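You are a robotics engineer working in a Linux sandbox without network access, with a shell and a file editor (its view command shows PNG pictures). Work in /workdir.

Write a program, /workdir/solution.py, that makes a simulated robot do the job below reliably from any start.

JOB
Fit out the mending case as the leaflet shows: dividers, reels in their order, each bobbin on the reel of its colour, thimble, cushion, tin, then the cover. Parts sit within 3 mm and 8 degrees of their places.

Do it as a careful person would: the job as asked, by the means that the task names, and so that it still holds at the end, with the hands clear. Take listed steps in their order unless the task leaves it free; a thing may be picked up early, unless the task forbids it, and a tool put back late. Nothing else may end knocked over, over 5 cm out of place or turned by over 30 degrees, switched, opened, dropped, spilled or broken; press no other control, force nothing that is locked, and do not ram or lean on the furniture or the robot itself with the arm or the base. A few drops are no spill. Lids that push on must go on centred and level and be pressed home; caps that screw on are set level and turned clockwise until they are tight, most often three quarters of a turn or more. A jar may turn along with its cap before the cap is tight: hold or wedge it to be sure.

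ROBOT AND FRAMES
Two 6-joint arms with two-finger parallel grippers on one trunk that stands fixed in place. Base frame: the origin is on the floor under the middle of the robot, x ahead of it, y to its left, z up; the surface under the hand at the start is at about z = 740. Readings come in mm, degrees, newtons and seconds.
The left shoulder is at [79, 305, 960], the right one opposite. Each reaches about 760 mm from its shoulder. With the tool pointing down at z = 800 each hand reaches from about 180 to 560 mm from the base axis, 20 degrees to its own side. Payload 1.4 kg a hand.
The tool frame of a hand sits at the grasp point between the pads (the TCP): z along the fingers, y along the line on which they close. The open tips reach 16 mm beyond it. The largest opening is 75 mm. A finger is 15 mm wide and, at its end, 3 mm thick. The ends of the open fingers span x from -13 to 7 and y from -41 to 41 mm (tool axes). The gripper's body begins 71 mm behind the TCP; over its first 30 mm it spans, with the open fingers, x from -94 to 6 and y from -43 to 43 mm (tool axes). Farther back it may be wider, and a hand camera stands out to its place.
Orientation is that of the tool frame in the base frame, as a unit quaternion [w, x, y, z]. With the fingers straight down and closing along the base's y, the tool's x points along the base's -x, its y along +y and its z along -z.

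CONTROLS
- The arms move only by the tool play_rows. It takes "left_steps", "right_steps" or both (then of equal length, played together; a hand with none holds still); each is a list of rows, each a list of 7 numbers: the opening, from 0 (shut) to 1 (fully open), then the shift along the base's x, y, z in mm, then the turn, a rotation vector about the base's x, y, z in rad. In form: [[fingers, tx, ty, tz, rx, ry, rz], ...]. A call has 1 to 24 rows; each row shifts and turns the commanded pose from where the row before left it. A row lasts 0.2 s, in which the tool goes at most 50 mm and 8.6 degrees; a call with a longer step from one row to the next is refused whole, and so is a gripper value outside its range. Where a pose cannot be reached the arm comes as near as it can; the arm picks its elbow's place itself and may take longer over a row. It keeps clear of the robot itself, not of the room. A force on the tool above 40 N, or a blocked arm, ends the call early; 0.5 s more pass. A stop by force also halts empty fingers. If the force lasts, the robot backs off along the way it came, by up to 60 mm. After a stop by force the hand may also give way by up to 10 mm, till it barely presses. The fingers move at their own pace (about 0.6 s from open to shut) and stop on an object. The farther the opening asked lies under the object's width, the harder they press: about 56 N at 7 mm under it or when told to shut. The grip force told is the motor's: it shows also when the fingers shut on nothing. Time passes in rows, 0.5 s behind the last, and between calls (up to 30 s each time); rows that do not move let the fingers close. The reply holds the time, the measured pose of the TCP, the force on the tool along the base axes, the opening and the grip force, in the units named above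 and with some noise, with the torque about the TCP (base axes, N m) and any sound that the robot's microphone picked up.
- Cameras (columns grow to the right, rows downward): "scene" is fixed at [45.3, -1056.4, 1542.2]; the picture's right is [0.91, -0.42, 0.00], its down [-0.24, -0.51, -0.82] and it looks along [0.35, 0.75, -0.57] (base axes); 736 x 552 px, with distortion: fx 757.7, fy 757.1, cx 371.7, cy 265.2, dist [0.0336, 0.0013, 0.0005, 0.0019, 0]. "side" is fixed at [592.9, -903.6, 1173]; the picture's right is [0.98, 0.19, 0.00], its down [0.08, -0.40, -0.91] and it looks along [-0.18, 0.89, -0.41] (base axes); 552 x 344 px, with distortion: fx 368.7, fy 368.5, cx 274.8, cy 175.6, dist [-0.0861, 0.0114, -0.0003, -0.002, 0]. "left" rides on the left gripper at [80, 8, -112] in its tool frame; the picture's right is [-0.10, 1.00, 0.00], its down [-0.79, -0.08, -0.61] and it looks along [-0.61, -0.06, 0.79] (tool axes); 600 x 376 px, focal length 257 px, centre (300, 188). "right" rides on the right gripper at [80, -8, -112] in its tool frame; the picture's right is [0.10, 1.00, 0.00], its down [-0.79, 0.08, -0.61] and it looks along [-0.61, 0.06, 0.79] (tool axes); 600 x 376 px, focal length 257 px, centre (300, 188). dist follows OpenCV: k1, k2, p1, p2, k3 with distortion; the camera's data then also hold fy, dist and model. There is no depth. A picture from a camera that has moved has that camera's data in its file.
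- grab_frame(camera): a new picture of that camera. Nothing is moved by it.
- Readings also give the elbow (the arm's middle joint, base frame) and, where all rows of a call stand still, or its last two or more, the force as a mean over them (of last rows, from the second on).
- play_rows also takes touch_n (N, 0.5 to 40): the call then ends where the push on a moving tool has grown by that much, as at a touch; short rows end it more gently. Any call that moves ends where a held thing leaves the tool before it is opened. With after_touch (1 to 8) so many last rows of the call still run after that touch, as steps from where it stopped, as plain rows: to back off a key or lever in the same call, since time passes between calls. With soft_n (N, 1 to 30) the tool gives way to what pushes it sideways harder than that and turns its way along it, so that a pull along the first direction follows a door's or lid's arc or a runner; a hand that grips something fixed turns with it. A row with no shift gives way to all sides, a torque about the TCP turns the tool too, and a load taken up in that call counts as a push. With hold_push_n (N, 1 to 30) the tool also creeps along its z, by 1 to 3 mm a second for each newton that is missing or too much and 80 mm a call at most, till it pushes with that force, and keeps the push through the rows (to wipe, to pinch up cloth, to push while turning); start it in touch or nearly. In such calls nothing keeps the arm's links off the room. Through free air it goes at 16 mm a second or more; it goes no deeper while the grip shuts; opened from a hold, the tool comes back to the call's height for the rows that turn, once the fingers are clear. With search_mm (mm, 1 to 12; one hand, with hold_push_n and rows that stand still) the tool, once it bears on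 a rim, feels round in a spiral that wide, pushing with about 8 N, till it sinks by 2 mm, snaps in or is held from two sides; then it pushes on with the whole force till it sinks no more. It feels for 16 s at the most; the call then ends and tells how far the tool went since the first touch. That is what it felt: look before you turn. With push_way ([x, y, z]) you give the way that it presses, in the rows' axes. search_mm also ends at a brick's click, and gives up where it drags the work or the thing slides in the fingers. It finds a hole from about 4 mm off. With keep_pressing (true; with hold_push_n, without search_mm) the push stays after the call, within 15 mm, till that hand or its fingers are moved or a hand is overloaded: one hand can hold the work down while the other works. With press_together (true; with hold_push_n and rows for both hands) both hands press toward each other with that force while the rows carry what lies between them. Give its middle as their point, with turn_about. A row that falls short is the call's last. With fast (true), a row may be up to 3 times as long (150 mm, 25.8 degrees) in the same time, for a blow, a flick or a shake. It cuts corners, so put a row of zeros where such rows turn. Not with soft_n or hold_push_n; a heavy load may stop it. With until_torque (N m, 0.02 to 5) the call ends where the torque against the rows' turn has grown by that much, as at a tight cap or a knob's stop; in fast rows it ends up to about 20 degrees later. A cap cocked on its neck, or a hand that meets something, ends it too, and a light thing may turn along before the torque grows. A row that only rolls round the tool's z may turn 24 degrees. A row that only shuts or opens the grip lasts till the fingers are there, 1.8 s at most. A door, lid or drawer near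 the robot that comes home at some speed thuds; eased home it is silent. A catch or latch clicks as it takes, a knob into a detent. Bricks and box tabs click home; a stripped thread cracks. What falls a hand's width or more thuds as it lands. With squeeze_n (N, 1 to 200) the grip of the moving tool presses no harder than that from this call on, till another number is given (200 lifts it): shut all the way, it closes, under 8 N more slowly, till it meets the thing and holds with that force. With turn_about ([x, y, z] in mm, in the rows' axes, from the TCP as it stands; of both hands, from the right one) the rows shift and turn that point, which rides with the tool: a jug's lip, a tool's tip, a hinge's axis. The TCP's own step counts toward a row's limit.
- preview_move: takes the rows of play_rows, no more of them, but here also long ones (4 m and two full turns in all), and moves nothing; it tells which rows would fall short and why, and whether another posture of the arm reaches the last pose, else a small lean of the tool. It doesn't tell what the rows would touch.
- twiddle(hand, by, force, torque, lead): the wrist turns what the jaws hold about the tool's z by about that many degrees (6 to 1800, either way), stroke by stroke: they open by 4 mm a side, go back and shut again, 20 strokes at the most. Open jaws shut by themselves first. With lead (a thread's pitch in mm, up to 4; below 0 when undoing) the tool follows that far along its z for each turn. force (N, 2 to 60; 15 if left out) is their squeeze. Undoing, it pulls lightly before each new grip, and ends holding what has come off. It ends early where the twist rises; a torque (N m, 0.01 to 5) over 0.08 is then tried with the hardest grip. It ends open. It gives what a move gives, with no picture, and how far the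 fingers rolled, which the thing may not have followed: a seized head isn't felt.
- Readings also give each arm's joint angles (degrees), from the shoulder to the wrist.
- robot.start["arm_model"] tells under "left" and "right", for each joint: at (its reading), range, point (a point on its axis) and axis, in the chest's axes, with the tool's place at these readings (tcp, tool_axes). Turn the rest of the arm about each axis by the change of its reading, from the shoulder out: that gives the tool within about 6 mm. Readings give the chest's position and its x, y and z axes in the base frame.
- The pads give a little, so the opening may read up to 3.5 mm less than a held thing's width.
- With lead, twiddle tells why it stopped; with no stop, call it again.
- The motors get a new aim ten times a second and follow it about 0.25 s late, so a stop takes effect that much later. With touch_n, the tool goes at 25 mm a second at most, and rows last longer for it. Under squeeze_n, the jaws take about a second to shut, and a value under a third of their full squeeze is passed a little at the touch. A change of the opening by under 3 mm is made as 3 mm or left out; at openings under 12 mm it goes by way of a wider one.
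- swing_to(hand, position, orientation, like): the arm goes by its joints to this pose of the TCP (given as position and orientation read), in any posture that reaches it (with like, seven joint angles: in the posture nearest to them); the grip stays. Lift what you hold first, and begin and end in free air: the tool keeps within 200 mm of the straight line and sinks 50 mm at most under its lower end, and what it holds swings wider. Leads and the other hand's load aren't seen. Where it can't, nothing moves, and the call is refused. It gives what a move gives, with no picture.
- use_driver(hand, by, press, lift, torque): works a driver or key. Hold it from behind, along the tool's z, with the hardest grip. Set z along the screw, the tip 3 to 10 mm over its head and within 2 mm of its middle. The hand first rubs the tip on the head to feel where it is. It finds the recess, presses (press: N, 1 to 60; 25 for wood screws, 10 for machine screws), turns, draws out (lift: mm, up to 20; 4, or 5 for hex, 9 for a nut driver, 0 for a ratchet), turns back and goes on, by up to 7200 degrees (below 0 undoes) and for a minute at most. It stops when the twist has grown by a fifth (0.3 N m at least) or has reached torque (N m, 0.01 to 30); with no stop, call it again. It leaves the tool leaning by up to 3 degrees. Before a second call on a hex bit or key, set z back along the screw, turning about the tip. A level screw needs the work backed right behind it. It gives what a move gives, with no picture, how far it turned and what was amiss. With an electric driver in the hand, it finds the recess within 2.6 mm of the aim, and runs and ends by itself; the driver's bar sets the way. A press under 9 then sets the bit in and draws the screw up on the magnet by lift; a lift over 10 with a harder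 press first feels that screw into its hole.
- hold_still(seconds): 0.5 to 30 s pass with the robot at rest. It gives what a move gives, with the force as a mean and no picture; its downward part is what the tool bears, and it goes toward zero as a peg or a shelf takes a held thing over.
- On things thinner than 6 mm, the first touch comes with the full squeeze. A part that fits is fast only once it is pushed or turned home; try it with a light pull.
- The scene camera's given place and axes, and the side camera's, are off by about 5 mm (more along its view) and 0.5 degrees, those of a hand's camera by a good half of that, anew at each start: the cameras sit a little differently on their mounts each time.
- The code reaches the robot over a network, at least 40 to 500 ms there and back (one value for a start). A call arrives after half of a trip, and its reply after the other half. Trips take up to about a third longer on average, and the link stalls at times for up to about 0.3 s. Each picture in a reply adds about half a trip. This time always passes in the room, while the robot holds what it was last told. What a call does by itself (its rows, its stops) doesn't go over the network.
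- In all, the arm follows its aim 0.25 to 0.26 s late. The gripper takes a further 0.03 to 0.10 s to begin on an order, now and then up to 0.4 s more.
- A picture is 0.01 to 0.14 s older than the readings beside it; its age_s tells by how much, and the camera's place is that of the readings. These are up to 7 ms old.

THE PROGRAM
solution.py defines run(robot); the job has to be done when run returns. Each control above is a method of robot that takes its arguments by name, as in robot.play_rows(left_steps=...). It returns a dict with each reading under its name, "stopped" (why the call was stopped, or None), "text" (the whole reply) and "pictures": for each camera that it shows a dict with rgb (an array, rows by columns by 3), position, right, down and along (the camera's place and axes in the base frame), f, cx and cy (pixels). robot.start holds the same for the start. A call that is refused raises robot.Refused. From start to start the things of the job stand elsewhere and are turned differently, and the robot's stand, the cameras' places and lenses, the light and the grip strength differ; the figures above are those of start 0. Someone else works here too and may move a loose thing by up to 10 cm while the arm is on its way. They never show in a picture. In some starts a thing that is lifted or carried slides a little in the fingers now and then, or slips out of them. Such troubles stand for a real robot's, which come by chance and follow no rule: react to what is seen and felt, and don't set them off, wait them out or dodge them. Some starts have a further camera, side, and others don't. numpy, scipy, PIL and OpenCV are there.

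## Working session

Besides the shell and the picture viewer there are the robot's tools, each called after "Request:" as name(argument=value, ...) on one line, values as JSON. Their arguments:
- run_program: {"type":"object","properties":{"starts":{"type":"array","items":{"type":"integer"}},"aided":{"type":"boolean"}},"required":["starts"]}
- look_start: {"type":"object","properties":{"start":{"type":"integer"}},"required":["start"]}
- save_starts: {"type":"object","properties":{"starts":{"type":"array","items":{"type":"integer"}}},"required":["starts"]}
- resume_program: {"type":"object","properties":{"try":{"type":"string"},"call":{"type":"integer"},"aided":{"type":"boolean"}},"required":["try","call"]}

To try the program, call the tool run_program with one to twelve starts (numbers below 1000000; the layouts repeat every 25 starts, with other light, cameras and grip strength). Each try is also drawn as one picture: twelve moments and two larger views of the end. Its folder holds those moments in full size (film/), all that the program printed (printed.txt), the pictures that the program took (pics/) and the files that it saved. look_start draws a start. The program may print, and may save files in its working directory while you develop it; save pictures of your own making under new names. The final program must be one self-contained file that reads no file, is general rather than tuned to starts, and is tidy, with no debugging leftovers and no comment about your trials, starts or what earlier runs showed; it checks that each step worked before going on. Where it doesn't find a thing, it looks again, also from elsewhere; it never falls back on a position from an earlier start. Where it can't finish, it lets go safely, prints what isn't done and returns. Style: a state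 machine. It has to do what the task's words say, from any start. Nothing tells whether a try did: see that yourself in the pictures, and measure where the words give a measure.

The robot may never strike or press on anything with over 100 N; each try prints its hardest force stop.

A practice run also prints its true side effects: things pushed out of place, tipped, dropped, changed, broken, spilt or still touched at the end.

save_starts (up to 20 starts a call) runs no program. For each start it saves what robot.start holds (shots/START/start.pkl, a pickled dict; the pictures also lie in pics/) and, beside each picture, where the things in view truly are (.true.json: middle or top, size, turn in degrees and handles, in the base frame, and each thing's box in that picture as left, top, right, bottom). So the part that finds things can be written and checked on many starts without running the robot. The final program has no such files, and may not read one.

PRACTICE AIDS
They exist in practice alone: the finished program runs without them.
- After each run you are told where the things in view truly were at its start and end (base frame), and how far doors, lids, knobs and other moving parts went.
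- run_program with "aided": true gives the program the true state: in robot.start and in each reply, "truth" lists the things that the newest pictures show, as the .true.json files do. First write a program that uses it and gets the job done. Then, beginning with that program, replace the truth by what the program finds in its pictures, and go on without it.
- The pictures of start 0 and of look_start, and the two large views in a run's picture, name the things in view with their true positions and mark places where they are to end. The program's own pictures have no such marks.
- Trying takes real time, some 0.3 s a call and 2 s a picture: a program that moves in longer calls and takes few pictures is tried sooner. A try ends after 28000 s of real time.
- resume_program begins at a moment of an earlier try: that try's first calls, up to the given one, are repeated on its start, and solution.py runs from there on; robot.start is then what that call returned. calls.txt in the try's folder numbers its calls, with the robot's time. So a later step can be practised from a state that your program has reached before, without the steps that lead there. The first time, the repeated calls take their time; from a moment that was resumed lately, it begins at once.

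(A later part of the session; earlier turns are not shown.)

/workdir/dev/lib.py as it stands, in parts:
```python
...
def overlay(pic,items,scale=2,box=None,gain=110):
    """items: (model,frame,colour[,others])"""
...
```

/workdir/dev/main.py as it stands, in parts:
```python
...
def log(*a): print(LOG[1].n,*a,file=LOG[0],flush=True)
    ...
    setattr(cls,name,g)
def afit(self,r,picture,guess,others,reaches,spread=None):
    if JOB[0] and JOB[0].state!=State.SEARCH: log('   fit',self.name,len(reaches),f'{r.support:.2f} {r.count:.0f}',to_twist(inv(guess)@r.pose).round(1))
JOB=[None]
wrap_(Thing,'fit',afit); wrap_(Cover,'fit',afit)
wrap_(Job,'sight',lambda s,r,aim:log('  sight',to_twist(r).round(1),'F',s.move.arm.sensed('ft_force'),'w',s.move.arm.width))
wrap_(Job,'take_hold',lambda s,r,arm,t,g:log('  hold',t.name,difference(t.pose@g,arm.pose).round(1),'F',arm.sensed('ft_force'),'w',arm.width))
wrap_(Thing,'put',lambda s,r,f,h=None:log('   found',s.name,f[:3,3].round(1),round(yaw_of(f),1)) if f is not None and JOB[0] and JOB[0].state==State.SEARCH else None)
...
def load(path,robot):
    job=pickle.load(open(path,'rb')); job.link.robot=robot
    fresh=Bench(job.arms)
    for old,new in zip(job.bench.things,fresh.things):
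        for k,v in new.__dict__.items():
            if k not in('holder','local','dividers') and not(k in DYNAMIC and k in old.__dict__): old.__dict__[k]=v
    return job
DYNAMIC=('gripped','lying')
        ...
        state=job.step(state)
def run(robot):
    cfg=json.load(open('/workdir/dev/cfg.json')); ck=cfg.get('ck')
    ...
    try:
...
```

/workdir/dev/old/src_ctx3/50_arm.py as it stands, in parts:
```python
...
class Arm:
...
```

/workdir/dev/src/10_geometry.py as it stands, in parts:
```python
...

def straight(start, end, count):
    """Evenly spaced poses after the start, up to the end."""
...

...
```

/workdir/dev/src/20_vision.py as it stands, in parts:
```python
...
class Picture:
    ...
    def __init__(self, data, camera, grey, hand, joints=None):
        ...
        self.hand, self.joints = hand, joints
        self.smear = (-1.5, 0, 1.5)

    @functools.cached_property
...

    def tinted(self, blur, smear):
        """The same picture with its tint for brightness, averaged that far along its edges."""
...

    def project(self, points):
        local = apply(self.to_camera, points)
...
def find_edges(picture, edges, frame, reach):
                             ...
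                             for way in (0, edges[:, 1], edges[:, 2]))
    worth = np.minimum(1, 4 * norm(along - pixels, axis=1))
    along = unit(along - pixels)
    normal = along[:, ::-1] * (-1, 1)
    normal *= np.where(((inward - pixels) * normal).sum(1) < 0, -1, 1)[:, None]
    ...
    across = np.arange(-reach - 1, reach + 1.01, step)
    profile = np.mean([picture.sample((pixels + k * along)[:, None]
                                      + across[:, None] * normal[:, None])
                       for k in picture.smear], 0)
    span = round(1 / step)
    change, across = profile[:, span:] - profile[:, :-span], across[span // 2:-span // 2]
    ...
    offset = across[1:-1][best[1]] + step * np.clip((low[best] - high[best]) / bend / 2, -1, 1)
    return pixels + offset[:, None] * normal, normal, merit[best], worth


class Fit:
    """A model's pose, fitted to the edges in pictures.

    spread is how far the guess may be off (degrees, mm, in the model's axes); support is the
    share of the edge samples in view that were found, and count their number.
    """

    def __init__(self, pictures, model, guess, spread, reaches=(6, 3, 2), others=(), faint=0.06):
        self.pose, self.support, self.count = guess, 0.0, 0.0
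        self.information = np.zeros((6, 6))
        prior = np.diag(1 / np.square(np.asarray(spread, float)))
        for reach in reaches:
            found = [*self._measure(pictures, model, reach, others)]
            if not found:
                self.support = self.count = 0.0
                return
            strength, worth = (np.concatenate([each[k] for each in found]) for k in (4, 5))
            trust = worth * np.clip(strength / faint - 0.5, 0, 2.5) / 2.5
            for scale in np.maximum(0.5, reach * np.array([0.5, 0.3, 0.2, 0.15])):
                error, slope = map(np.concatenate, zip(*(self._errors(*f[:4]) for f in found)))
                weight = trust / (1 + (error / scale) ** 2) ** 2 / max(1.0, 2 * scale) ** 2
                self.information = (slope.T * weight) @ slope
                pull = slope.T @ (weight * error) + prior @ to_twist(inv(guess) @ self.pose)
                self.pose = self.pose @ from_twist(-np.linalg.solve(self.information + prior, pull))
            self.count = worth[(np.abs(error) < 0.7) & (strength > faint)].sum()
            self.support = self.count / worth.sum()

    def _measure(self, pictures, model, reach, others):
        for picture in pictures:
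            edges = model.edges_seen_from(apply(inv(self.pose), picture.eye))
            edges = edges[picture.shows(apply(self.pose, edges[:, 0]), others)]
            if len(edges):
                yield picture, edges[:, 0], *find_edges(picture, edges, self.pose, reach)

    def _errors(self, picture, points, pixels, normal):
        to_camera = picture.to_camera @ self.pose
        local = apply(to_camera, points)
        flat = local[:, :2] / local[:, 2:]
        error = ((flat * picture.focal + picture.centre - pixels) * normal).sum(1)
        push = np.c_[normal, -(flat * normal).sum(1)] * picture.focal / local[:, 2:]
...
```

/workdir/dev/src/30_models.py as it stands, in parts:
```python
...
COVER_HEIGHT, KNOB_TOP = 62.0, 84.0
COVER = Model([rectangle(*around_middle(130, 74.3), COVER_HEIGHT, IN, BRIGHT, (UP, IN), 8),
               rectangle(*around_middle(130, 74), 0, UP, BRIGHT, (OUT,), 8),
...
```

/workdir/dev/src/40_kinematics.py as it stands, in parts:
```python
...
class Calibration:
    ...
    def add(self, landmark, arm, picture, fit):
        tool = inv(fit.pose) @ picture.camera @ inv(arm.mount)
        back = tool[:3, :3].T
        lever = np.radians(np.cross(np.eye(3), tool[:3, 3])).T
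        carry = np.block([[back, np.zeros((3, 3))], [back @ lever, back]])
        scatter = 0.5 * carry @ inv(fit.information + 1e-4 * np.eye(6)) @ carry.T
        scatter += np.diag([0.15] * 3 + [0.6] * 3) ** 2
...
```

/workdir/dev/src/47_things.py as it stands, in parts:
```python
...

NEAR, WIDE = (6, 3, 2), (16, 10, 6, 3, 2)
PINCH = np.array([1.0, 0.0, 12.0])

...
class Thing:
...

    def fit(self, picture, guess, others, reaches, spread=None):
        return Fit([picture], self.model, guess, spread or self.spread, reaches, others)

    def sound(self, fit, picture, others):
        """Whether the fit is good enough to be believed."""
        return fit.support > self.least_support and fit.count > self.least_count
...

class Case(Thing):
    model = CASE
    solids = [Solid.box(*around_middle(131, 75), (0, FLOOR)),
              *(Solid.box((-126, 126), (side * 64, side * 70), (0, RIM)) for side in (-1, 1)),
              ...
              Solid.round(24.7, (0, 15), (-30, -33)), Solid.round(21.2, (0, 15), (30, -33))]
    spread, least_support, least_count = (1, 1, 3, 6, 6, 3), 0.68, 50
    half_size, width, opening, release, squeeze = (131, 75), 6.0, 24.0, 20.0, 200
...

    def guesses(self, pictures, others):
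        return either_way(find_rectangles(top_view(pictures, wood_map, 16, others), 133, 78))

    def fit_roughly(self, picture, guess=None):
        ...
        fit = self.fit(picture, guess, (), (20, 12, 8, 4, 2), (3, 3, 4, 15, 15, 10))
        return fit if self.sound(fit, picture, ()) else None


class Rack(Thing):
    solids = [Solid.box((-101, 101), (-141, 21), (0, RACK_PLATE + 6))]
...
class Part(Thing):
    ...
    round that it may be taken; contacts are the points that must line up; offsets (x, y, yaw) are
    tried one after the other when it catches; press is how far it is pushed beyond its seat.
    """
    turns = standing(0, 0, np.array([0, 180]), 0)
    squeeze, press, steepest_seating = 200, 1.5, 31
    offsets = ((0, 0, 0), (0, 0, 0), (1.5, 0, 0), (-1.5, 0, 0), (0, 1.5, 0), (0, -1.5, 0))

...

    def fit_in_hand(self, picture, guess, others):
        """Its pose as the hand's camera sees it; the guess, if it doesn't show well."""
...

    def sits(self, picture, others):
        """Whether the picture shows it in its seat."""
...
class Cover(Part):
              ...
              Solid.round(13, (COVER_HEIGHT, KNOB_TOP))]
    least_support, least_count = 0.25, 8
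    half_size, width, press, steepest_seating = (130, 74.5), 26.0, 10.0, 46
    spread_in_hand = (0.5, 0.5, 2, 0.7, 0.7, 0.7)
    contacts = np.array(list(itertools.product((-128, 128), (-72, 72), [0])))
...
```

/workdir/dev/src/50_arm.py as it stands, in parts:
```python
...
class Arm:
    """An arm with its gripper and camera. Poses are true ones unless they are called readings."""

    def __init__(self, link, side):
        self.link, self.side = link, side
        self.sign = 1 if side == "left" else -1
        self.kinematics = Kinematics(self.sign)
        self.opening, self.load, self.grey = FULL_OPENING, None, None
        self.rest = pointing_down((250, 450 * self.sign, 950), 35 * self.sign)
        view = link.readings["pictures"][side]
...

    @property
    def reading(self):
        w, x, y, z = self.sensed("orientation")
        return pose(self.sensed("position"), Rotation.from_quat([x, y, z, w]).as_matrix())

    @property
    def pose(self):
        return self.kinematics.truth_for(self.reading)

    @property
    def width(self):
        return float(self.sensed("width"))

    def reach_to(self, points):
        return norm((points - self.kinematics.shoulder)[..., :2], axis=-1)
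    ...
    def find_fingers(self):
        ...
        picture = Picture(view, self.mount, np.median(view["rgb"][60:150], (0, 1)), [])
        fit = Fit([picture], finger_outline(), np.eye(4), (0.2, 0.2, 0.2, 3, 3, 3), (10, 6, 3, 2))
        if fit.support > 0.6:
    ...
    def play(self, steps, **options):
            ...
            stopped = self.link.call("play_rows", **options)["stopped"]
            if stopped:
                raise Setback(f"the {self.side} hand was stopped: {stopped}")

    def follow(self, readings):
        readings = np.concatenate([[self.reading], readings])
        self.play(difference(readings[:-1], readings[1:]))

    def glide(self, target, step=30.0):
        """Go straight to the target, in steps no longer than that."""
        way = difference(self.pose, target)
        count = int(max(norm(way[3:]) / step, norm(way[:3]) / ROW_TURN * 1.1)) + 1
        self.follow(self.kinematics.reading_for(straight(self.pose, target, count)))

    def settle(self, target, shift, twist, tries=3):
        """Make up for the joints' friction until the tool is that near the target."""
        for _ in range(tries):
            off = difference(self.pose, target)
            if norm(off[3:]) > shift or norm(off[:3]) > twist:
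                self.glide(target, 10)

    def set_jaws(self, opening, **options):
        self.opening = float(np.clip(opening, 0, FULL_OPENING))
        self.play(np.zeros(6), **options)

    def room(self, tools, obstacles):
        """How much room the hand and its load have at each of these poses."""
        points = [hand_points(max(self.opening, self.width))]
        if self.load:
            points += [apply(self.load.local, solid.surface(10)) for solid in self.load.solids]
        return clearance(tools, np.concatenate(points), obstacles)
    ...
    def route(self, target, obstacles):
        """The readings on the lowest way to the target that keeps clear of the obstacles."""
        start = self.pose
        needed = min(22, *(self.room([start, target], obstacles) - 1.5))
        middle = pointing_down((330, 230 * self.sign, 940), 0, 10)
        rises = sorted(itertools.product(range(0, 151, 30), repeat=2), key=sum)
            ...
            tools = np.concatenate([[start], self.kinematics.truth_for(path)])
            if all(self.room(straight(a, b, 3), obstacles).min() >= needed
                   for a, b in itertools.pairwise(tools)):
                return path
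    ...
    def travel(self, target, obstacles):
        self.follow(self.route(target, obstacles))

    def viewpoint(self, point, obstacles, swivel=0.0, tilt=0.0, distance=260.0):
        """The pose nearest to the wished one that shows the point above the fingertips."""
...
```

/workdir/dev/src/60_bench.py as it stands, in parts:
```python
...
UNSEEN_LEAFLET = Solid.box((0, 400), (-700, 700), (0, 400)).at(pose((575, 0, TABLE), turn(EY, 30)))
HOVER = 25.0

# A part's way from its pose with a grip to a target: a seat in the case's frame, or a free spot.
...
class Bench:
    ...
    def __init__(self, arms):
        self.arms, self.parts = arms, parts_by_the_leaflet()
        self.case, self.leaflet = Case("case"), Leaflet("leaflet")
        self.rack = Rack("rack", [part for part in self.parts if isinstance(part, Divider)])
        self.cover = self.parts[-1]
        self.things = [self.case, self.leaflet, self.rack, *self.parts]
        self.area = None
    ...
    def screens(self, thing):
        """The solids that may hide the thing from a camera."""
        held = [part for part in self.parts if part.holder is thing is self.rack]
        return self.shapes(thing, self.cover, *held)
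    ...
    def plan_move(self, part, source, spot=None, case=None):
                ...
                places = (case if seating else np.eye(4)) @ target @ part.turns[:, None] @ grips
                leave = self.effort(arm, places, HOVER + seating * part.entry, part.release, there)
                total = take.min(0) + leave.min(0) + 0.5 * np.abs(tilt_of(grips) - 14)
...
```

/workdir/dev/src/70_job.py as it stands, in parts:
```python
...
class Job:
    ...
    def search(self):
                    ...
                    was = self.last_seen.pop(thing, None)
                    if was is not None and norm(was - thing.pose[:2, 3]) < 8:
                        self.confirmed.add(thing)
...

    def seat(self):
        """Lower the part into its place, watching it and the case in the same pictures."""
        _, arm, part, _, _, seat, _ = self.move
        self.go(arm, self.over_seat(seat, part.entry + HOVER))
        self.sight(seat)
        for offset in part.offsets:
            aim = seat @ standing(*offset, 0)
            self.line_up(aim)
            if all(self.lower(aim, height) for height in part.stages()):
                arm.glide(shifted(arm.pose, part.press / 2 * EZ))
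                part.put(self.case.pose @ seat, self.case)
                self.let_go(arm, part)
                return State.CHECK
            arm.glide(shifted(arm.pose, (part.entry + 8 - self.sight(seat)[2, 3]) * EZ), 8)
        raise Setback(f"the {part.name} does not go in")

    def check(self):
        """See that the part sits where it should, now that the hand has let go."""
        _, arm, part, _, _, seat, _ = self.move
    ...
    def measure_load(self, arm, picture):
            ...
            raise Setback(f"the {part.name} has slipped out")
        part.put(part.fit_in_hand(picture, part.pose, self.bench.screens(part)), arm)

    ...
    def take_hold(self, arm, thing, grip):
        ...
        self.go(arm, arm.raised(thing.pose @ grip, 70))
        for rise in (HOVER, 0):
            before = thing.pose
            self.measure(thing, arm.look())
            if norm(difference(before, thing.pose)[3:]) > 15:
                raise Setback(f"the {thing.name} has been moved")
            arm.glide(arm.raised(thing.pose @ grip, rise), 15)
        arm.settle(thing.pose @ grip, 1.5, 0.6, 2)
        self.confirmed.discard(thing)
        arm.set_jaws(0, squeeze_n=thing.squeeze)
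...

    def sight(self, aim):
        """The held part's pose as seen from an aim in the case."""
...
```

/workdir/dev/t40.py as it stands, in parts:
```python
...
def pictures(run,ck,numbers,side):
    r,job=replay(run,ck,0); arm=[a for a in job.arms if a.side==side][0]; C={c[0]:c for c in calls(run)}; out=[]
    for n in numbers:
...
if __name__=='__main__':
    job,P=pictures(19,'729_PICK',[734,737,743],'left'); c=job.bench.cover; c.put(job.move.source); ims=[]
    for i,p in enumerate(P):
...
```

View /workdir/v/a.png

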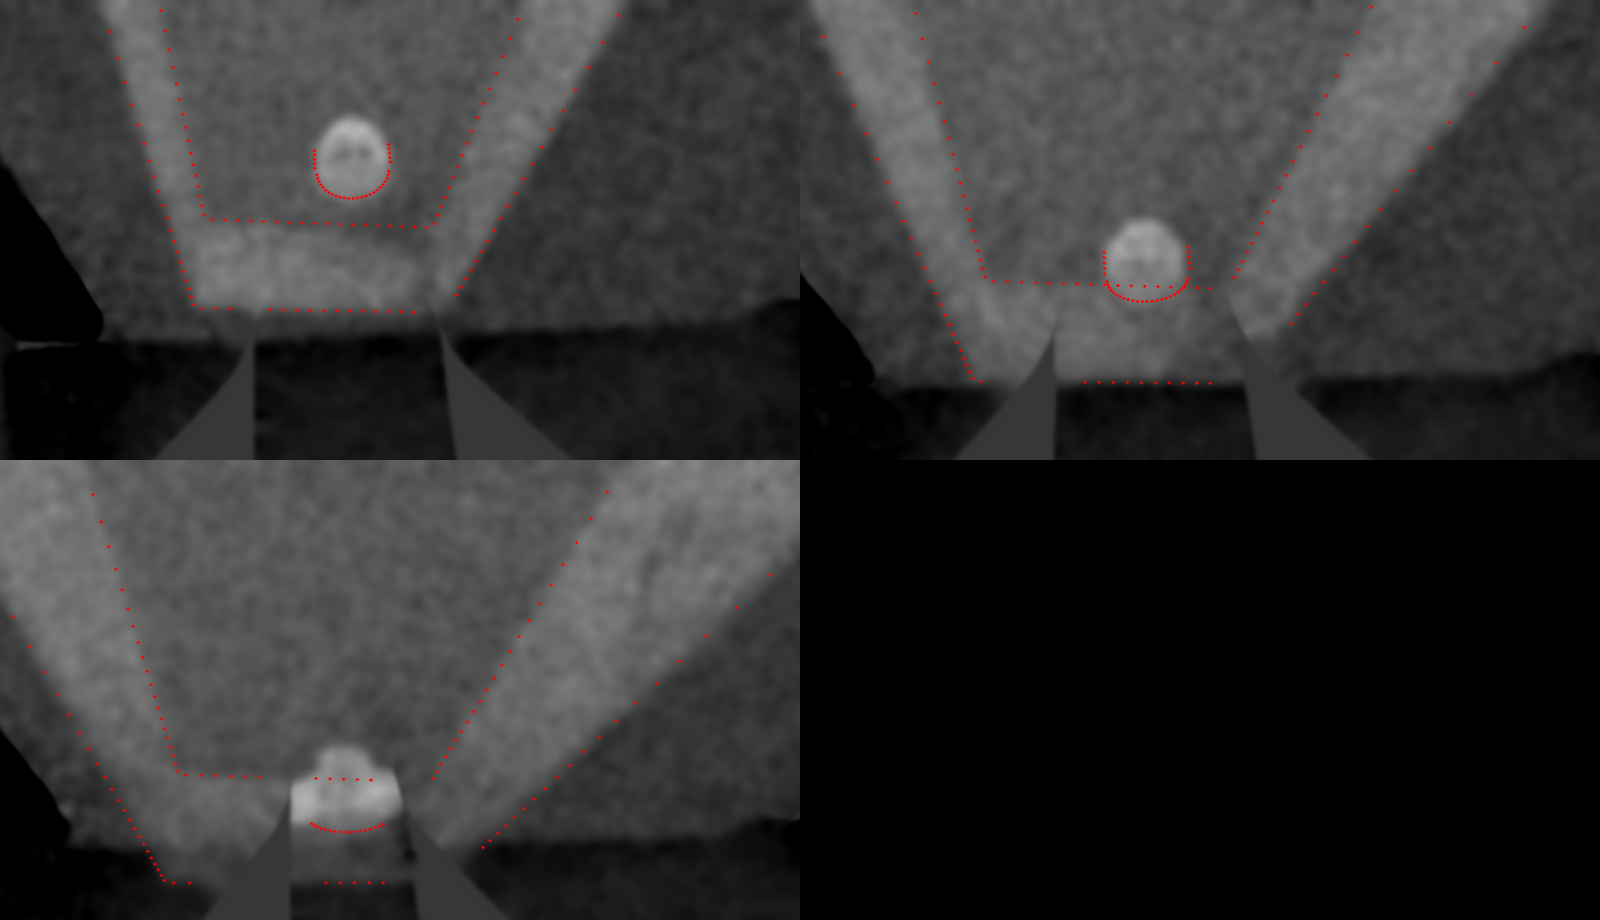

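```bash
cd /workdir/dev; cat > ed.py <<'EOF'
def sub(f,a,b):
    import glob
    p=glob.glob(f'/workdir/dev/src/{f}*')[0]; s=open(p).read(); assert s.count(a)==1,(f,s.count(a),a); open(p,'w').write(s.replace(a,b))
def cut(f,start,end,new):
    import glob
    p=glob.glob(f'/workdir/dev/src/{f}*')[0]; s=open(p).read(); assert s.count(start)==1,(f,s.count(start),start)
    i=s.index(start); j=s.index(end,i+1) if end else len(s); open(p,'w').write(s[:i]+new+s[j:])
EOF
python - <<'EOF'
from ed import *
sub('20',"        self.smear = (-1.5, 0, 1.5)\n","        self.softness, self.faint = 0.5, 0.06\n")
cut('20',"    def tinted(self","    def project(",'''    def tinted(self):
        """The same picture with its tint for brightness, in which edges are soft and faint."""
        other = copy.copy(self)
        other.smooth, other.softness, other.faint = cv2.merge([self.tint(2.2)] * 3), 1.6, 0.002
        return other

''')
sub('20','''    worth = np.minimum(1, 4 * norm(along - pixels, axis=1))
    along = unit(along - pixels)
''','''    length, along = 10 * norm(along - pixels, axis=1), unit(along - pixels)
''')
sub('20','''    profile = np.mean([picture.sample((pixels + k * along)[:, None]
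                                      + across[:, None] * normal[:, None])
                       for k in picture.smear], 0)
''','''    smear = np.clip(length, 1.5, 6 * picture.softness ** 2)[:, None] * along
    profile = np.mean([picture.sample((pixels + k * smear)[:, None]
                                      + across[:, None] * normal[:, None])
                       for k in np.linspace(-1, 1, round(6 * picture.softness))], 0)
''')
sub('20',"merit[best], worth\n","merit[best], np.minimum(1, length / 2.5)\n")
cut('20','class Fit:',None,'''class Fit:
    """A model's pose, fitted to the edges in a picture.

    spread is how far the guess may be off (degrees, mm, in the model's axes); support is the
    share of the edge samples in view that were found, and count their number.
    """

    def __init__(self, picture, model, guess, spread, reaches, others=()):
        self.pose, self.support, self.count = guess, 0.0, 0.0
        self.information = np.zeros((6, 6))
        prior = np.diag(1 / np.square(np.asarray(spread, float)))
        for reach in reaches:
            edges = model.edges_seen_from(apply(inv(self.pose), picture.eye))
            edges = edges[picture.shows(apply(self.pose, edges[:, 0]), others)]
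            if not len(edges):
                self.support = self.count = 0.0
                return
            pixels, normal, strength, worth = find_edges(picture, edges, self.pose, reach)
            trust = worth * np.clip(strength / picture.faint - 0.5, 0, 2.5) / 2.5
            for scale in np.maximum(picture.softness, reach * np.array([0.5, 0.3, 0.2, 0.15])):
                error, slope = self.errors(picture, edges[:, 0], pixels, normal)
                weight = trust / (1 + (error / scale) ** 2) ** 2 / max(1.0, 2 * scale) ** 2
                self.information = (slope.T * weight) @ slope
                pull = slope.T @ (weight * error) + prior @ to_twist(inv(guess) @ self.pose)
                self.pose = self.pose @ from_twist(-np.linalg.solve(self.information + prior, pull))
            found = (np.abs(error) < 1.4 * picture.softness) & (strength > picture.faint)
            self.count = worth[found].sum()
            self.support = self.count / worth.sum()

    def errors(self, picture, points, pixels, normal):
        """How far the points lie off their edges, and how that changes with the pose."""
        to_camera = picture.to_camera @ self.pose
        local = apply(to_camera, points)
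        flat = local[:, :2] / local[:, 2:]
        error = ((flat * picture.focal + picture.centre - pixels) * normal).sum(1)
        push = np.c_[normal, -(flat * normal).sum(1)] * picture.focal / local[:, 2:]
        push = push @ to_camera[:3, :3]
        return error, np.c_[np.radians(np.cross(points, push)), push]
''')
cut('30',"COVER = Model(",None,'''COVER = Model([rectangle(*around_middle(130, 74.3), COVER_HEIGHT, IN, BRIGHT, (UP, IN), 6),
               rectangle(*around_middle(130, 74), 0, UP, BRIGHT, (OUT,), 6),
               rectangle(*around_middle(128, 72.3), 0, UP, BRIGHT, (IN,), 6),
               far_rim(12.3, 83.3, BRIGHT)], flanks=[((13, 72), (13, 82), BRIGHT)])
''')
sub('47',"Fit([picture], self.model","Fit(picture, self.model")
sub('50',"Fit([picture], finger","Fit(picture, finger")
cut('47','''    def fit(self, picture, guess, others, reaches, spread=None):
        spread = spread or''',"    def sound(self, fit, picture, others):\n        return (super",'''    def fit(self, picture, guess, others, reaches, spread=None):
        return super().fit(picture.tinted(), guess, others, (reaches[0] + 6, 10, 7, 5, 5), spread)

''')
EOF
cat > t41.py <<'EOF'
from t40 import *
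job,P=pictures(19,'729_PICK',[734,737,743,746,749],'left'); c=job.bench.cover; c.put(job.move.source); ims=[]
for i,p in enumerate(P):
    g=c.pose if i<2 else p.tool@inv(job.move.grip)
    t=p.tinted(); t.rgb=t.smooth*9+.5
    for r in (NEAR,WIDE):
      for g2 in (g,g@standing(-3,2,2,0)):
        f=c.fit(p,g2,[],r,(.5,.5,3,6,6,1)); print(i,round(f.support,2),round(f.count),to_twist(inv(g)@f.pose),c.contrast([p],[f.pose],[]))
    ims+= [overlay(t,[(COVER,f.pose,(255,0,0))],1.3,(100,0,560,230))]
sheet(ims,'a',2,1)
EOF
python t41.py
```

```text
0 0.8 136 [ 0.15 -0.06 -0.44  7.58  5.53  0.4 ] [5.8]
0 0.81 139 [ 0.16 -0.03 -0.39  7.4   5.56  0.47] [5.77]
0 0.8 136 [ 0.15 -0.06 -0.43  7.6   5.53  0.4 ] [5.82]
0 0.81 138 [ 0.16 -0.03 -0.36  7.36  5.54  0.5 ] [5.76]
1 0.79 139 [ 0.08 -0.2  -0.3   7.99  5.46  0.51] [5.53]
1 0.81 142 [ 0.07 -0.24 -0.03  7.08  5.58  0.66] [5.57]
1 0.78 136 [ 0.08 -0.19 -0.33  7.94  5.49  0.56] [5.51]
1 0.8 141 [ 0.06 -0.23 -0.03  7.12  5.58  0.66] [5.56]
2 0.84 133 [ 0.13 -0.04 -2.72  3.96  2.08  1.22] [4.28]
2 0.84 132 [ 0.09 -0.2  -2.34  4.25  1.96  0.79] [4.39]
2 0.84 134 [ 0.13 -0.03 -2.74  3.84  2.1   1.26] [4.32]
2 0.83 132 [ 0.12 -0.2  -2.38  4.03  1.93  0.85] [4.33]
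3 0.44 69 [-0.05 -0.06 -1.75  2.77  1.53  0.22] [0.53]
3 0.38 62 [-0.12 -0.08 -1.56 -2.96  1.76  0.07] [0.61]
3 0.43 68 [-0.05 -0.09 -1.73  2.96  1.48  0.15] [0.52]
3 0.39 65 [-0.1  -0.08 -1.63 -2.88  1.81  0.25] [0.74]
4 0.47 75 [ 0.03  0.12 -1.25  4.49  1.92  0.5 ] [0.4]
4 0.36 59 [ 0.   -0.02 -0.82 -7.39  1.89 -0.04] [0.8]
4 0.48 77 [ 0.05  0.16 -1.31  4.29  2.02  0.64] [0.45]
4 0.39 63 [ 0.01 -0.02 -0.8  -7.41  1.95 -0.01] [0.85]
```

View /workdir/v/a.png

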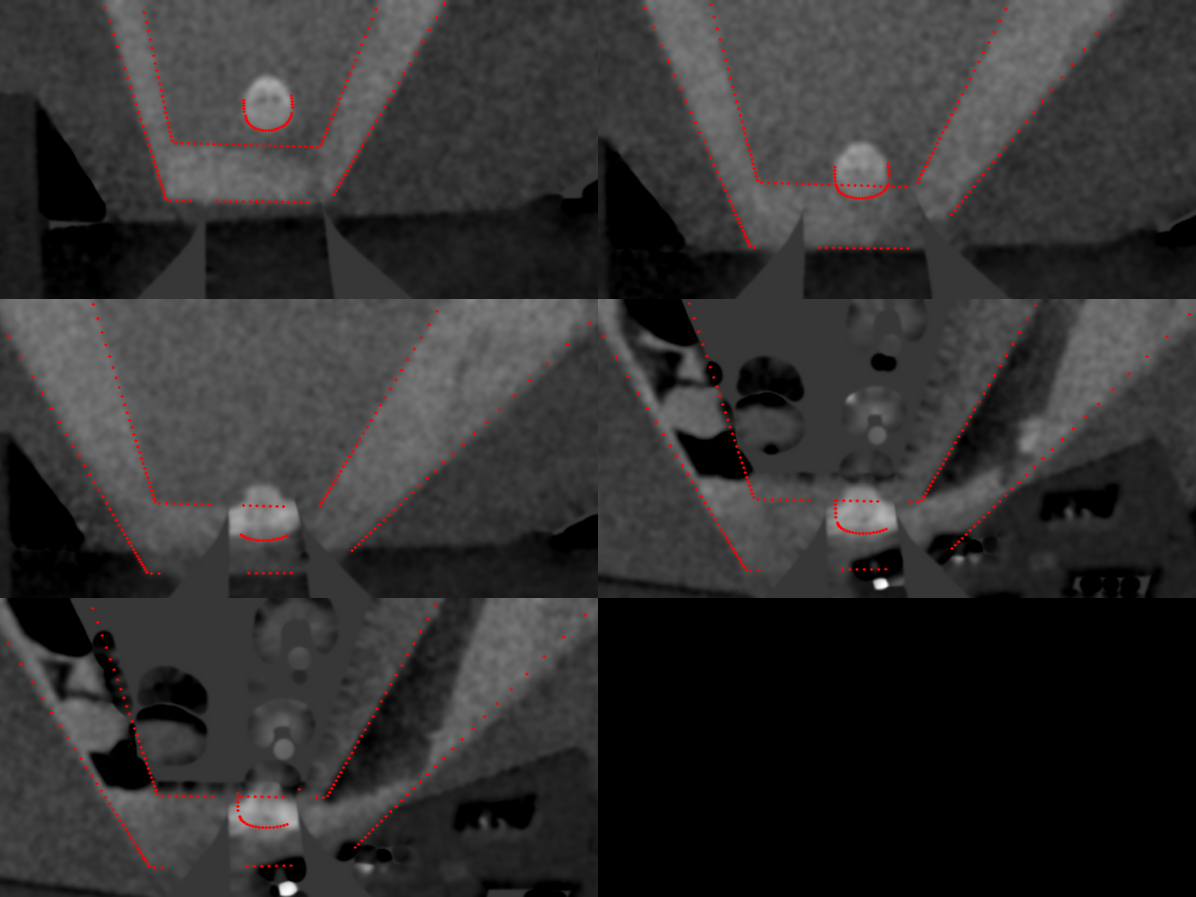

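```bash
cd /workdir/dev; python - <<'EOF'
from ed import *
# priors about a pivot
sub('10','''def straight(start''','''def twists_into(frame):
    """The matrix that takes small turns and shifts into the frame's own axes."""
    back, lever = frame[:3, :3].T, np.radians(np.cross(np.eye(3), frame[:3, 3])).T
    return np.block([[back, np.zeros((3, 3))], [back @ lever, back]])


def straight(start''')
cut('40',"        back = tool[:3, :3].T","        scatter = 0.5","        carry = twists_into(tool)\n")
sub('20','''    spread is how far the guess may be off (degrees, mm, in the model's axes); support is the
    share of the edge samples in view that were found, and count their number.''','''    spread is how far the guess may be off (degrees, mm) at the pivot, a frame in the model's own;
    support is the share of the edge samples in view that were found, and count their number.''')
sub('20',"reaches, others=()):\n        self.pose","reaches, others=(), pivot=np.eye(4)):\n        self.pose")
sub('20',"        prior = np.diag(1 / np.square(np.asarray(spread, float)))\n","        prior = twists_into(pivot).T / np.square(spread) @ twists_into(pivot)\n")
sub('47','''    def fit(self, picture, guess, others, reaches, spread=None):
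        return Fit(picture, self.model, guess, spread or self.spread, reaches, others)''','''    def fit(self, picture, guess, others, reaches, spread=None, pivot=np.eye(4)):
        return Fit(picture, self.model, guess, spread or self.spread, reaches, others, pivot)''')
sub('47','''    def fit(self, picture, guess, others, reaches, spread=None):
        return super().fit(picture.tinted(), guess, others, (reaches[0] + 6, 10, 7, 5, 5), spread)''','''    def fit(self, picture, guess, others, reaches, *leeway):
        return super().fit(picture.tinted(), guess, others, (reaches[0] + 6, 10, 7, 5, 5), *leeway)''')
cut('47',"    def fit_in_hand(","    def sits(",'''    @property
    def approach(self):
        """The height over its seat at which it is brought."""
        return self.entry + HOVER

    def follow_in_hand(self, picture, others):
        """Measure how it lies between the pads, where it can slide and swivel."""
        grip = inv(self.local)
        pivot = pose(apply(grip, PINCH), turn(EZ, bearing(grip[:3, 1]) - 90))
        fit = self.fit(picture, self.pose, others, (8, 4, 2), self.spread_in_hand, pivot)
        if fit.support > self.least_support_in_hand:
            self.put(fit.pose, self.holder)

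''')
sub('47',"NEAR, WIDE = (6, 3, 2), (16, 10, 6, 3, 2)\nPINCH = np.array([1.0, 0.0, 12.0])","NEAR, WIDE = (6, 3, 2), (16, 10, 6, 3, 2)\nPINCH, HOVER = np.array([1.0, 0.0, 12.0]), 25.0")
sub('60',"HOVER = 25.0\n","")
sub('60',"self.effort(arm, places, HOVER + seating * part.entry, part.release, there)","self.effort(arm, places, part.approach if seating else HOVER, part.release, there)")
# holders
cut('47',"class Case(Thing):","    solids = [Solid.box(*around_middle(131",'''class Holder(Thing):
    """A thing in which dividers stand; they count among its edges."""

    bare = None

    def __init__(self, name, dividers):
        super().__init__(name)
        self.dividers = dividers

    @property
    def model(self):
        model = self.bare
        for part in self.dividers:
            model = model.joined(part.model, part.local) if part.holder is self else model
        return model


class Case(Holder):
    bare = CASE
''')
cut('47',"class Rack(Thing):","    def guesses(self, pictures, others):\n        middles",'''class Rack(Holder):
    bare, solids = RACK, [Solid.box((-101, 101), (-141, 21), (0, RACK_PLATE + 6))]
    least_support, least_count = 0.55, 50

    def __init__(self, name, dividers):
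        super().__init__(name, dividers)
        for k, part in enumerate(dividers):
            part.holder, part.local = self, pose((0, -k * RACK_PITCH, RACK_PLATE))

''')
sub('47',"(1, 1, 3, 6, 6, 3), 0.68, 50","(1, 1, 3, 6, 6, 3), 0.55, 50")
sub('47',"return fit if self.sound(fit, picture, ()) else None","return fit if self.sound(fit, picture, ()) and fit.support > 0.68 else None")
sub('60','''        self.case, self.leaflet = Case("case"), Leaflet("leaflet")
        self.rack = Rack("rack", [part for part in self.parts if isinstance(part, Divider)])
        self.cover = self.parts[-1]
''','''        self.dividers = [part for part in self.parts if isinstance(part, Divider)]
        self.case, self.rack = Case("case", self.dividers), Rack("rack", self.dividers)
        self.leaflet, self.cover = Leaflet("leaflet"), self.parts[-1]
''')
sub('60',"held = [part for part in self.parts if part.holder is thing is self.rack]","held = [part for part in self.dividers if part.holder is thing]")
# parts
sub('47',"    squeeze, press, steepest_seating = 200, 1.5, 31\n","    squeeze, nudge, press, steepest_seating, least_support_in_hand = 200, 8.0, 1.5, 31, 0.4\n")
sub('47',"    tried one after the other when it catches; press is how far it is pushed beyond its seat.","    tried one after the other when it catches; nudge and press are how far it is pushed beyond its\n    entry and its seat.")
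sub('47','''    least_support, least_count = 0.25, 8
    half_size, width, press, steepest_seating = (130, 74.5), 26.0, 10.0, 46
    spread_in_hand = (0.5, 0.5, 2, 0.7, 0.7, 0.7)''','''    least_support, least_count, least_support_in_hand = 0.45, 25, 0.6
    half_size, width, approach = (130, 74.5), 26.0, SPINDLE_TOP - FLOOR + 18
    nudge, press, steepest_seating = 15.0, 8.0, 46
    spread_in_hand = (0.4, 0.5, 3, 2, 0.4, 1)''')
sub('47','''    def sound(self, fit, picture, others):
        return (super().sound(fit, picture, others)
                and self.contrast([picture], [fit.pose], others)[0] > 0.3)
''','''    def sound(self, fit, picture, others):
        return (super().sound(fit, picture, others)
                and self.contrast([picture], [fit.pose], others)[0] > 0.015 * fit.count)

    def sits(self, picture, others):
        """Over the case's colours only part of its outline shows."""
        fit = self.fit(picture, self.pose, others, NEAR, (1, 1, 1, 1.5, 1.5, 1.5))
        off = to_twist(inv(self.pose) @ fit.pose)
        return fit.support > 0.25 and norm(off[3:]) < 3 and norm(off[:3]) < 2
''')
# aim
sub('50','''    """An arm with its gripper and camera. Poses are true ones unless they are called readings."""''','''    """An arm with its gripper and camera.

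    Poses are true ones unless they are called readings; aim is the reading that was last asked for.
    """''')
sub('50',"        self.opening, self.load, self.grey = FULL_OPENING, None, None\n","        self.aim, self.opening, self.load, self.grey = self.reading, FULL_OPENING, None, None\n")
sub('50','''            if stopped:
                raise''','''            if stopped:
                self.aim = self.reading
                raise''')
cut('50',"    def follow(self, readings):","    def set_jaws(",'''    def follow(self, readings):
        readings = np.concatenate([[self.aim], readings])
        self.play(difference(readings[:-1], readings[1:]))
        self.aim = readings[-1]

    def glide(self, target, step=30.0):
        """Go straight to the target, in steps no longer than that."""
        start = self.kinematics.truth_for(self.aim)
        way = difference(start, target)
        count = int(max(norm(way[3:]) / step, norm(way[:3]) / ROW_TURN * 1.1)) + 1
        self.follow(self.kinematics.reading_for(straight(start, target, count)))

    def allow_for_lag(self, share):
        """Take that share of how far the tool trails its aim in free air as there to stay."""
        self.aim = self.aim @ from_twist(share * to_twist(inv(self.aim) @ self.reading))

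    def settle(self, target, points, allowed, tries):
        """Go to the target until the joints' friction leaves these points of the tool near enough."""
        self.glide(target, 12)
        for _ in range(tries):
            off = (apply(self.pose, points) - apply(target, points)) * (1, 1, 0.6)
            if norm(off, axis=1).max() > allowed:
                self.allow_for_lag(0.5)
                self.glide(target, 12)

''')
sub('50','''        start = self.pose
        needed = min(22, *(self.room([start, target], obstacles) - 1.5))
''','''        start = self.kinematics.truth_for(self.aim)
        ends, room_at_ends = np.array([start, target])[:, :3, 3], self.room([start, target], obstacles)

        def free(tools):
            away = norm(tools[:, None, :3, 3] - ends, axis=2)
            needed = (room_at_ends - 1.5 + 0.25 * np.maximum(away - 50, 0)).min(1)
            return (self.room(tools, obstacles) >= np.minimum(needed, 22)).all()

''')
sub('50','''            if all(self.room(straight(a, b, 3), obstacles).min() >= needed
                   for a, b in itertools.pairwise(tools)):''','''            if all(free(straight(a, b, 3)) for a, b in itertools.pairwise(tools)):''')
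sub('50','''        self.follow(self.route(target, obstacles))
''','''        self.follow(self.route(target, obstacles))
        self.allow_for_lag(0.25)
''')
# job
sub('70','''                    if was is not None and norm(was - thing.pose[:2, 3]) < 8:''','''                    if was is not None and thing in bench.parts and norm(was - thing.pose[:2, 3]) < 8:''')
cut('70',"    def seat(self):","    def check(self):",'''    def seat(self):
        """Lower the part into its place, watching it and the case in the same pictures."""
        _, arm, part, _, _, seat, _ = self.move
        self.go(arm, self.over_seat(seat, part.approach))
        self.sight(seat)
        for offset in part.offsets:
            aim = seat @ standing(*offset, 0)
            self.line_up(aim)
            if self.lower(aim):
                arm.glide(arm.pose)
                part.put(self.case.pose @ seat, self.case)
                self.let_go(arm, part)
                return State.CHECK
            arm.glide(shifted(arm.pose, (part.entry + 8 - self.height_over(seat)) * EZ), 8)
            self.sight(seat)
        raise Setback(f"the {part.name} does not go in")

''')
sub('70',"        part.put(part.fit_in_hand(picture, part.pose, self.bench.screens(part)), arm)","        part.follow_in_hand(picture, self.bench.screens(part))")
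sub('70','''        for rise in (HOVER, 0):
            before = thing.pose
            self.measure(thing, arm.look())
            if norm(difference(before, thing.pose)[3:]) > 15:
                raise Setback(f"the {thing.name} has been moved")
            arm.glide(arm.raised(thing.pose @ grip, rise), 15)
        arm.settle(thing.pose @ grip, 1.5, 0.6, 2)
''','''        for rise, tries in ((HOVER, 0), (0, 2)):
            before = thing.pose
            self.measure(thing, arm.look())
            if norm(difference(before, thing.pose)[3:]) > 15:
                raise Setback(f"the {thing.name} has been moved")
            arm.settle(arm.raised(thing.pose @ grip, rise), [PINCH], 1.3, tries)
''')
cut('70',"    def sight(self, aim):","def run(robot)",'''    def height_over(self, aim):
        return apply(inv(self.case.pose @ aim), self.move.part.pose[:3, 3])[2]

    def sight(self, aim):
        """How far the held part is out of line with an aim in the case."""
        arm, part = self.move.arm, self.move.part
        picture = arm.look()
        self.measure(self.case, picture)
        self.measure_load(arm, picture)
        off = apply(inv(self.case.pose @ aim) @ part.pose, part.contacts) - part.contacts
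        return norm(off[:, :2], axis=1).max()

    def line_up(self, aim):
        """Bring the part just over its entry, as nearly in line as the joints' friction allows."""
        arm, part = self.move.arm, self.move.part
        for allowed in (1.1, 1.4, 1.7):
            contacts = apply(part.local, part.contacts)
            arm.settle(self.over_seat(aim, part.entry + 5), contacts, allowed - 0.1, 3)
            if self.sight(aim) < allowed + 0.2:
                return

    def lower(self, aim):
        """Lower the part into its seat by stages; False if it catches on the way."""
        arm, part = self.move.arm, self.move.part
        for height in np.arange(part.entry - part.nudge, 3, -13):
            arm.glide(self.over_seat(aim, height), 4)
            if self.height_over(aim) > height + 0.4 * part.nudge:
                return False
        arm.glide(self.over_seat(aim, -part.press), 4)
        self.sight(aim)
        return self.height_over(aim) < 2


''')
import re
s=open('main.py').read()
s=s.replace("def afit(self,r,picture,guess,others,reaches,spread=None):","def afit(self,r,picture,guess,others,reaches,*a):").replace("wrap_(Thing,'fit',afit); wrap_(Cover,'fit',afit)","wrap_(Thing,'fit',afit)")
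s=s.replace("log('  sight',to_twist(r).round(1),","log('  sight',round(r,1),to_twist(inv(s.case.pose@aim)@s.move.part.pose).round(1),")
s=s.replace("wrap_(Job,'take_hold'","wrap_(Job,'lower',lambda s,r,aim:log('  lower',r,to_twist(inv(s.case.pose@aim)@s.move.part.pose).round(1),'F',s.move.arm.sensed('ft_force')))\nwrap_(Job,'take_hold'")
s=s.replace("    fresh=Bench(job.arms)\n","    fresh=Bench(job.arms)\n    job.bench.dividers=job.bench.case.dividers=job.bench.parts[:4]\n    for a in job.arms:\n        if not hasattr(a,'aim'): a.aim=a.reading\n")
open('main.py','w').write(s)
EOF
sed -i "s/    r,job=replay(run,ck,0); arm/    r,job=replay(run,ck,0); arm/" t40.py
cat > t42.py <<'EOF'
from t40 import *
job,P=pictures(19,'729_PICK',[729,727,694,692,670],'right'); b=job.bench
for p in P:
    f=b.case.fit(p,b.case.pose,b.screens(b.case),WIDE); print(round(f.support,2),round(f.count),to_twist(inv(b.case.pose)@f.pose))
job,P=pictures(19,'729_PICK',[746,749,752],'left'); b=job.bench; ims=[]
for p in P:
    g=b.case.pose
    f=b.case.fit(p,g,b.screens(b.case),(30,20,12,8,4,2),(1,1,6,20,20,3)); print(round(f.support,2),round(f.count),to_twist(inv(b.case.pose)@f.pose))
    ims.append(overlay(p,[(b.case.model,f.pose,(255,0,0),b.screens(b.case))],2,(130,0,430,180)))
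sheet(ims,'a',3,1)
EOF
python t42.py; (time python t30.py "[24,4,17]") 2>&1 | cut -c1-330
```

```text
24 6 PULL l [25. 67.] t30 [ 30. -53.   8.] -> [400.  40.] 8/8 ldi:l15/46 s1:l10/86 s2:l10/86 s3:l0/82 rre:l15/18 bre:r20/25 gre:r20/25 bre:l20/22 rbo:r20/44 bbo:r15/37 gbo:l15/36 bbo:l30/45 tth:r5/13 ccu:r25/52 tti:r15/24 cco:l30/24
4 15 clear black reel r15 clear black bobbin l15 PULL l [-95. -67.] t30 [ -60. -185.  -24.] -> [480.  40.] 20/20 ldi:l15/50 s1:l10/80 s2:l10/80 s3:l10/81 ~rre:r45/17 rre:l30/31 bre:r30/36 gre:r25/25 bre:r15/21 ~rbo:r15/1 rbo:l30/79 bbo:l25/42 ~gbo:r40/13 gbo:r25/42 bbo:l30/46 tth:r30/27 ~ccu:r55/21 ccu:r20/40 tti:r15/20 ~cco:l60
17 16 clear red reel r15 clear red bobbin r15 clear green bobbin l20 clear tin r15 PULL l [123.  41.] t45 [   0. -212.   13.] -> [480. -20.] 19/19 ldi:l30/59 s1:l25/57 s2:l25/56 s3:l25/55 rre:r15/20 bre:r15/19 gre:r15/19 bre:r25/24 rbo:r15/35 bbo:r30/84 gbo:l15/35 bbo:r25/42 tth:r15/15 ~ccu:r35/13 ccu:r20/41 tti:r25/26 ~cco:l70/

real	0m37.564s
user	0m38.541s
sys	0m5.032sTraceback (most recent call last):
  File "/workdir/dev/t42.py", line 2, in <module>
    job,P=pictures(19,'729_PICK',[729,727,694,692,670],'right'); b=job.bench
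          ~~~~~~~~^^^^^^^^^^^^^^^^^^^^^^^^^^^^^^^^^^^^^^^^^^^^^
  File "/workdir/dev/t40.py", line 11, in pictures
    job.link.readings=C[n-1][3]; view=decode(C[n][3])['pictures'][side]
                                      ~~~~~~~~~~~~~~~~~~~~~~~~~~~^^^^^^
KeyError: 'right'
```

```bash
cd /workdir/dev; python t42.py >/dev/null; cat > build.py <<'EOF'
"""python build.py final|dev"""
import glob,sys
if sys.argv[1]=='final':
    s='\n\n'.join(open(f).read() for f in sorted(glob.glob('/workdir/dev/src/*.py')))
    open('/workdir/solution.py','w').write(s)
    print(len(s.splitlines()),'lines; long:',[i+1 for i,l in enumerate(s.splitlines()) if len(l)>100])
else:
    open('/workdir/solution.py','w').write("import sys\nsys.path.insert(0,'/workdir/dev')\nfrom main import run\n")
EOF
cat /workdir/solution.py
```

```text
import sys
sys.path.insert(0, '/workdir/dev')
from main import runTraceback (most recent call last):
  File "/workdir/dev/t42.py", line 2, in <module>
    job,P=pictures(19,'729_PICK',[729,727,694,692,670],'right'); b=job.bench
          ~~~~~~~~^^^^^^^^^^^^^^^^^^^^^^^^^^^^^^^^^^^^^^^^^^^^^
  File "/workdir/dev/t40.py", line 11, in pictures
    job.link.readings=C[n-1][3]; view=decode(C[n][3])['pictures'][side]
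                                      ~~~~~~~~~~~~~~~~~~~~~~~~~~~^^^^^^
KeyError: 'right'
```

View /workdir/v/a.png

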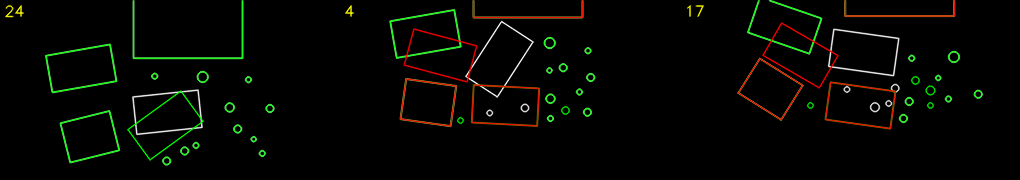

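```bash
cd /workdir/dev; cat > t40.py <<'EOF'
"""replay a run from a checkpoint and collect the pictures as the job saw them"""
from lib import *
import main,glob,os
from rec import *
def ckfor(run,n):
    fs=sorted(glob.glob(rundir(run)+'/ck/*.pk'),key=lambda f:(int(os.path.basename(f).split('_')[0]),os.path.getmtime(f)))
    return [f for f in fs if int(os.path.basename(f).split('_')[0])<n][-1]
def replay(run,n,stop=10**9):
    f=ckfor(run,n); r=Replay(run,stop,int(os.path.basename(f).split('_')[0])); return r,main.load(f,r)
_C={}
def picture(run,n,job=None):
    if run not in _C: _C[run]={c[0]:c for c in calls(run)}
    C=_C[run]
    if job is None: job=main.load(ckfor(run,n),None)
    side,view=list(decode(C[n][3])['pictures'].items())[0]; arm=[a for a in job.arms if a.side==side][0]
    job.link.readings=C[n-1][3]; tool,(joints,_)=arm.pose,arm.kinematics.inverse(arm.reading)
    p=Picture(view,tool@arm.mount,arm.grey,placed(hand_solids(arm.width),tool),joints); p.tool=tool; p.arm=arm; return job,p
EOF
cat > t42.py <<'EOF'
from t40 import *
ims=[]
for n in [c[0] for c in calls(19) if c[1]=='grab_frame' and (640<c[0]<672 or 710<c[0]<730 or 745<c[0]<750)]:
    job,p=picture(19,n); b=job.bench; g=b.case.pose
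    f=b.case.fit(p,g,b.screens(b.case),WIDE if n<740 else (30,20,12,8,4,2),(1,1,6,20,20,3)); print(n,round(f.support,2),round(f.count),to_twist(inv(b.case.pose)@f.pose))
    if n in(670,746,749): ims.append(overlay(p,[(b.case.model,f.pose,(255,0,0),b.screens(b.case))],1.6,(130,0,480,200)))
sheet(ims,'a',3,1)
EOF
python t42.py
```

```text
643 0.88 243 [ 0.1   0.09  0.1   0.47 -0.18 -1.7 ]
646 0.88 223 [ 0.31  0.08  0.09  0.07  0.04 -1.54]
649 0.85 208 [ 0.4   0.1   0.23 -1.23  0.09 -1.14]
652 0.85 203 [ 0.18  0.1   0.52 -3.15 -0.76 -3.19]
654 0.85 204 [ 0.13  0.07  0.55 -2.96 -0.78 -3.14]
658 0.89 226 [ 0.39  0.08  0.27 -2.46 -0.21 -1.06]
661 0.88 218 [ 0.25  0.07  0.25 -0.94 -0.17 -1.59]
664 0.89 223 [ 0.28  0.09  0.22 -0.26  0.27 -1.3 ]
667 0.89 227 [ 0.33  0.07  0.16 -0.09  0.25 -1.12]
670 0.81 185 [ 0.39  0.06  0.26 -1.01 -0.13 -1.46]
711 0.84 354 [ 0.08  0.12  0.33  1.37  0.27 -0.61]
714 0.78 295 [-0.04  0.09  0.1   2.18  0.05 -0.19]
717 0.79 281 [ 0.1   0.12  0.32  0.05  0.25 -0.28]
720 0.79 304 [0.06 0.17 0.11 2.06 0.36 0.1 ]
723 0.81 297 [ 0.02  0.04  0.29  0.43 -0.1  -0.21]
729 0.87 487 [ 0.38  0.17  0.44 -1.56  0.22 -0.51]
746 0.81 278 [  0.56  -0.06   2.31   0.85 -17.76   0.31]
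749 0.8 266 [  0.49   0.02   2.36   0.12 -16.88  -0.49]
```

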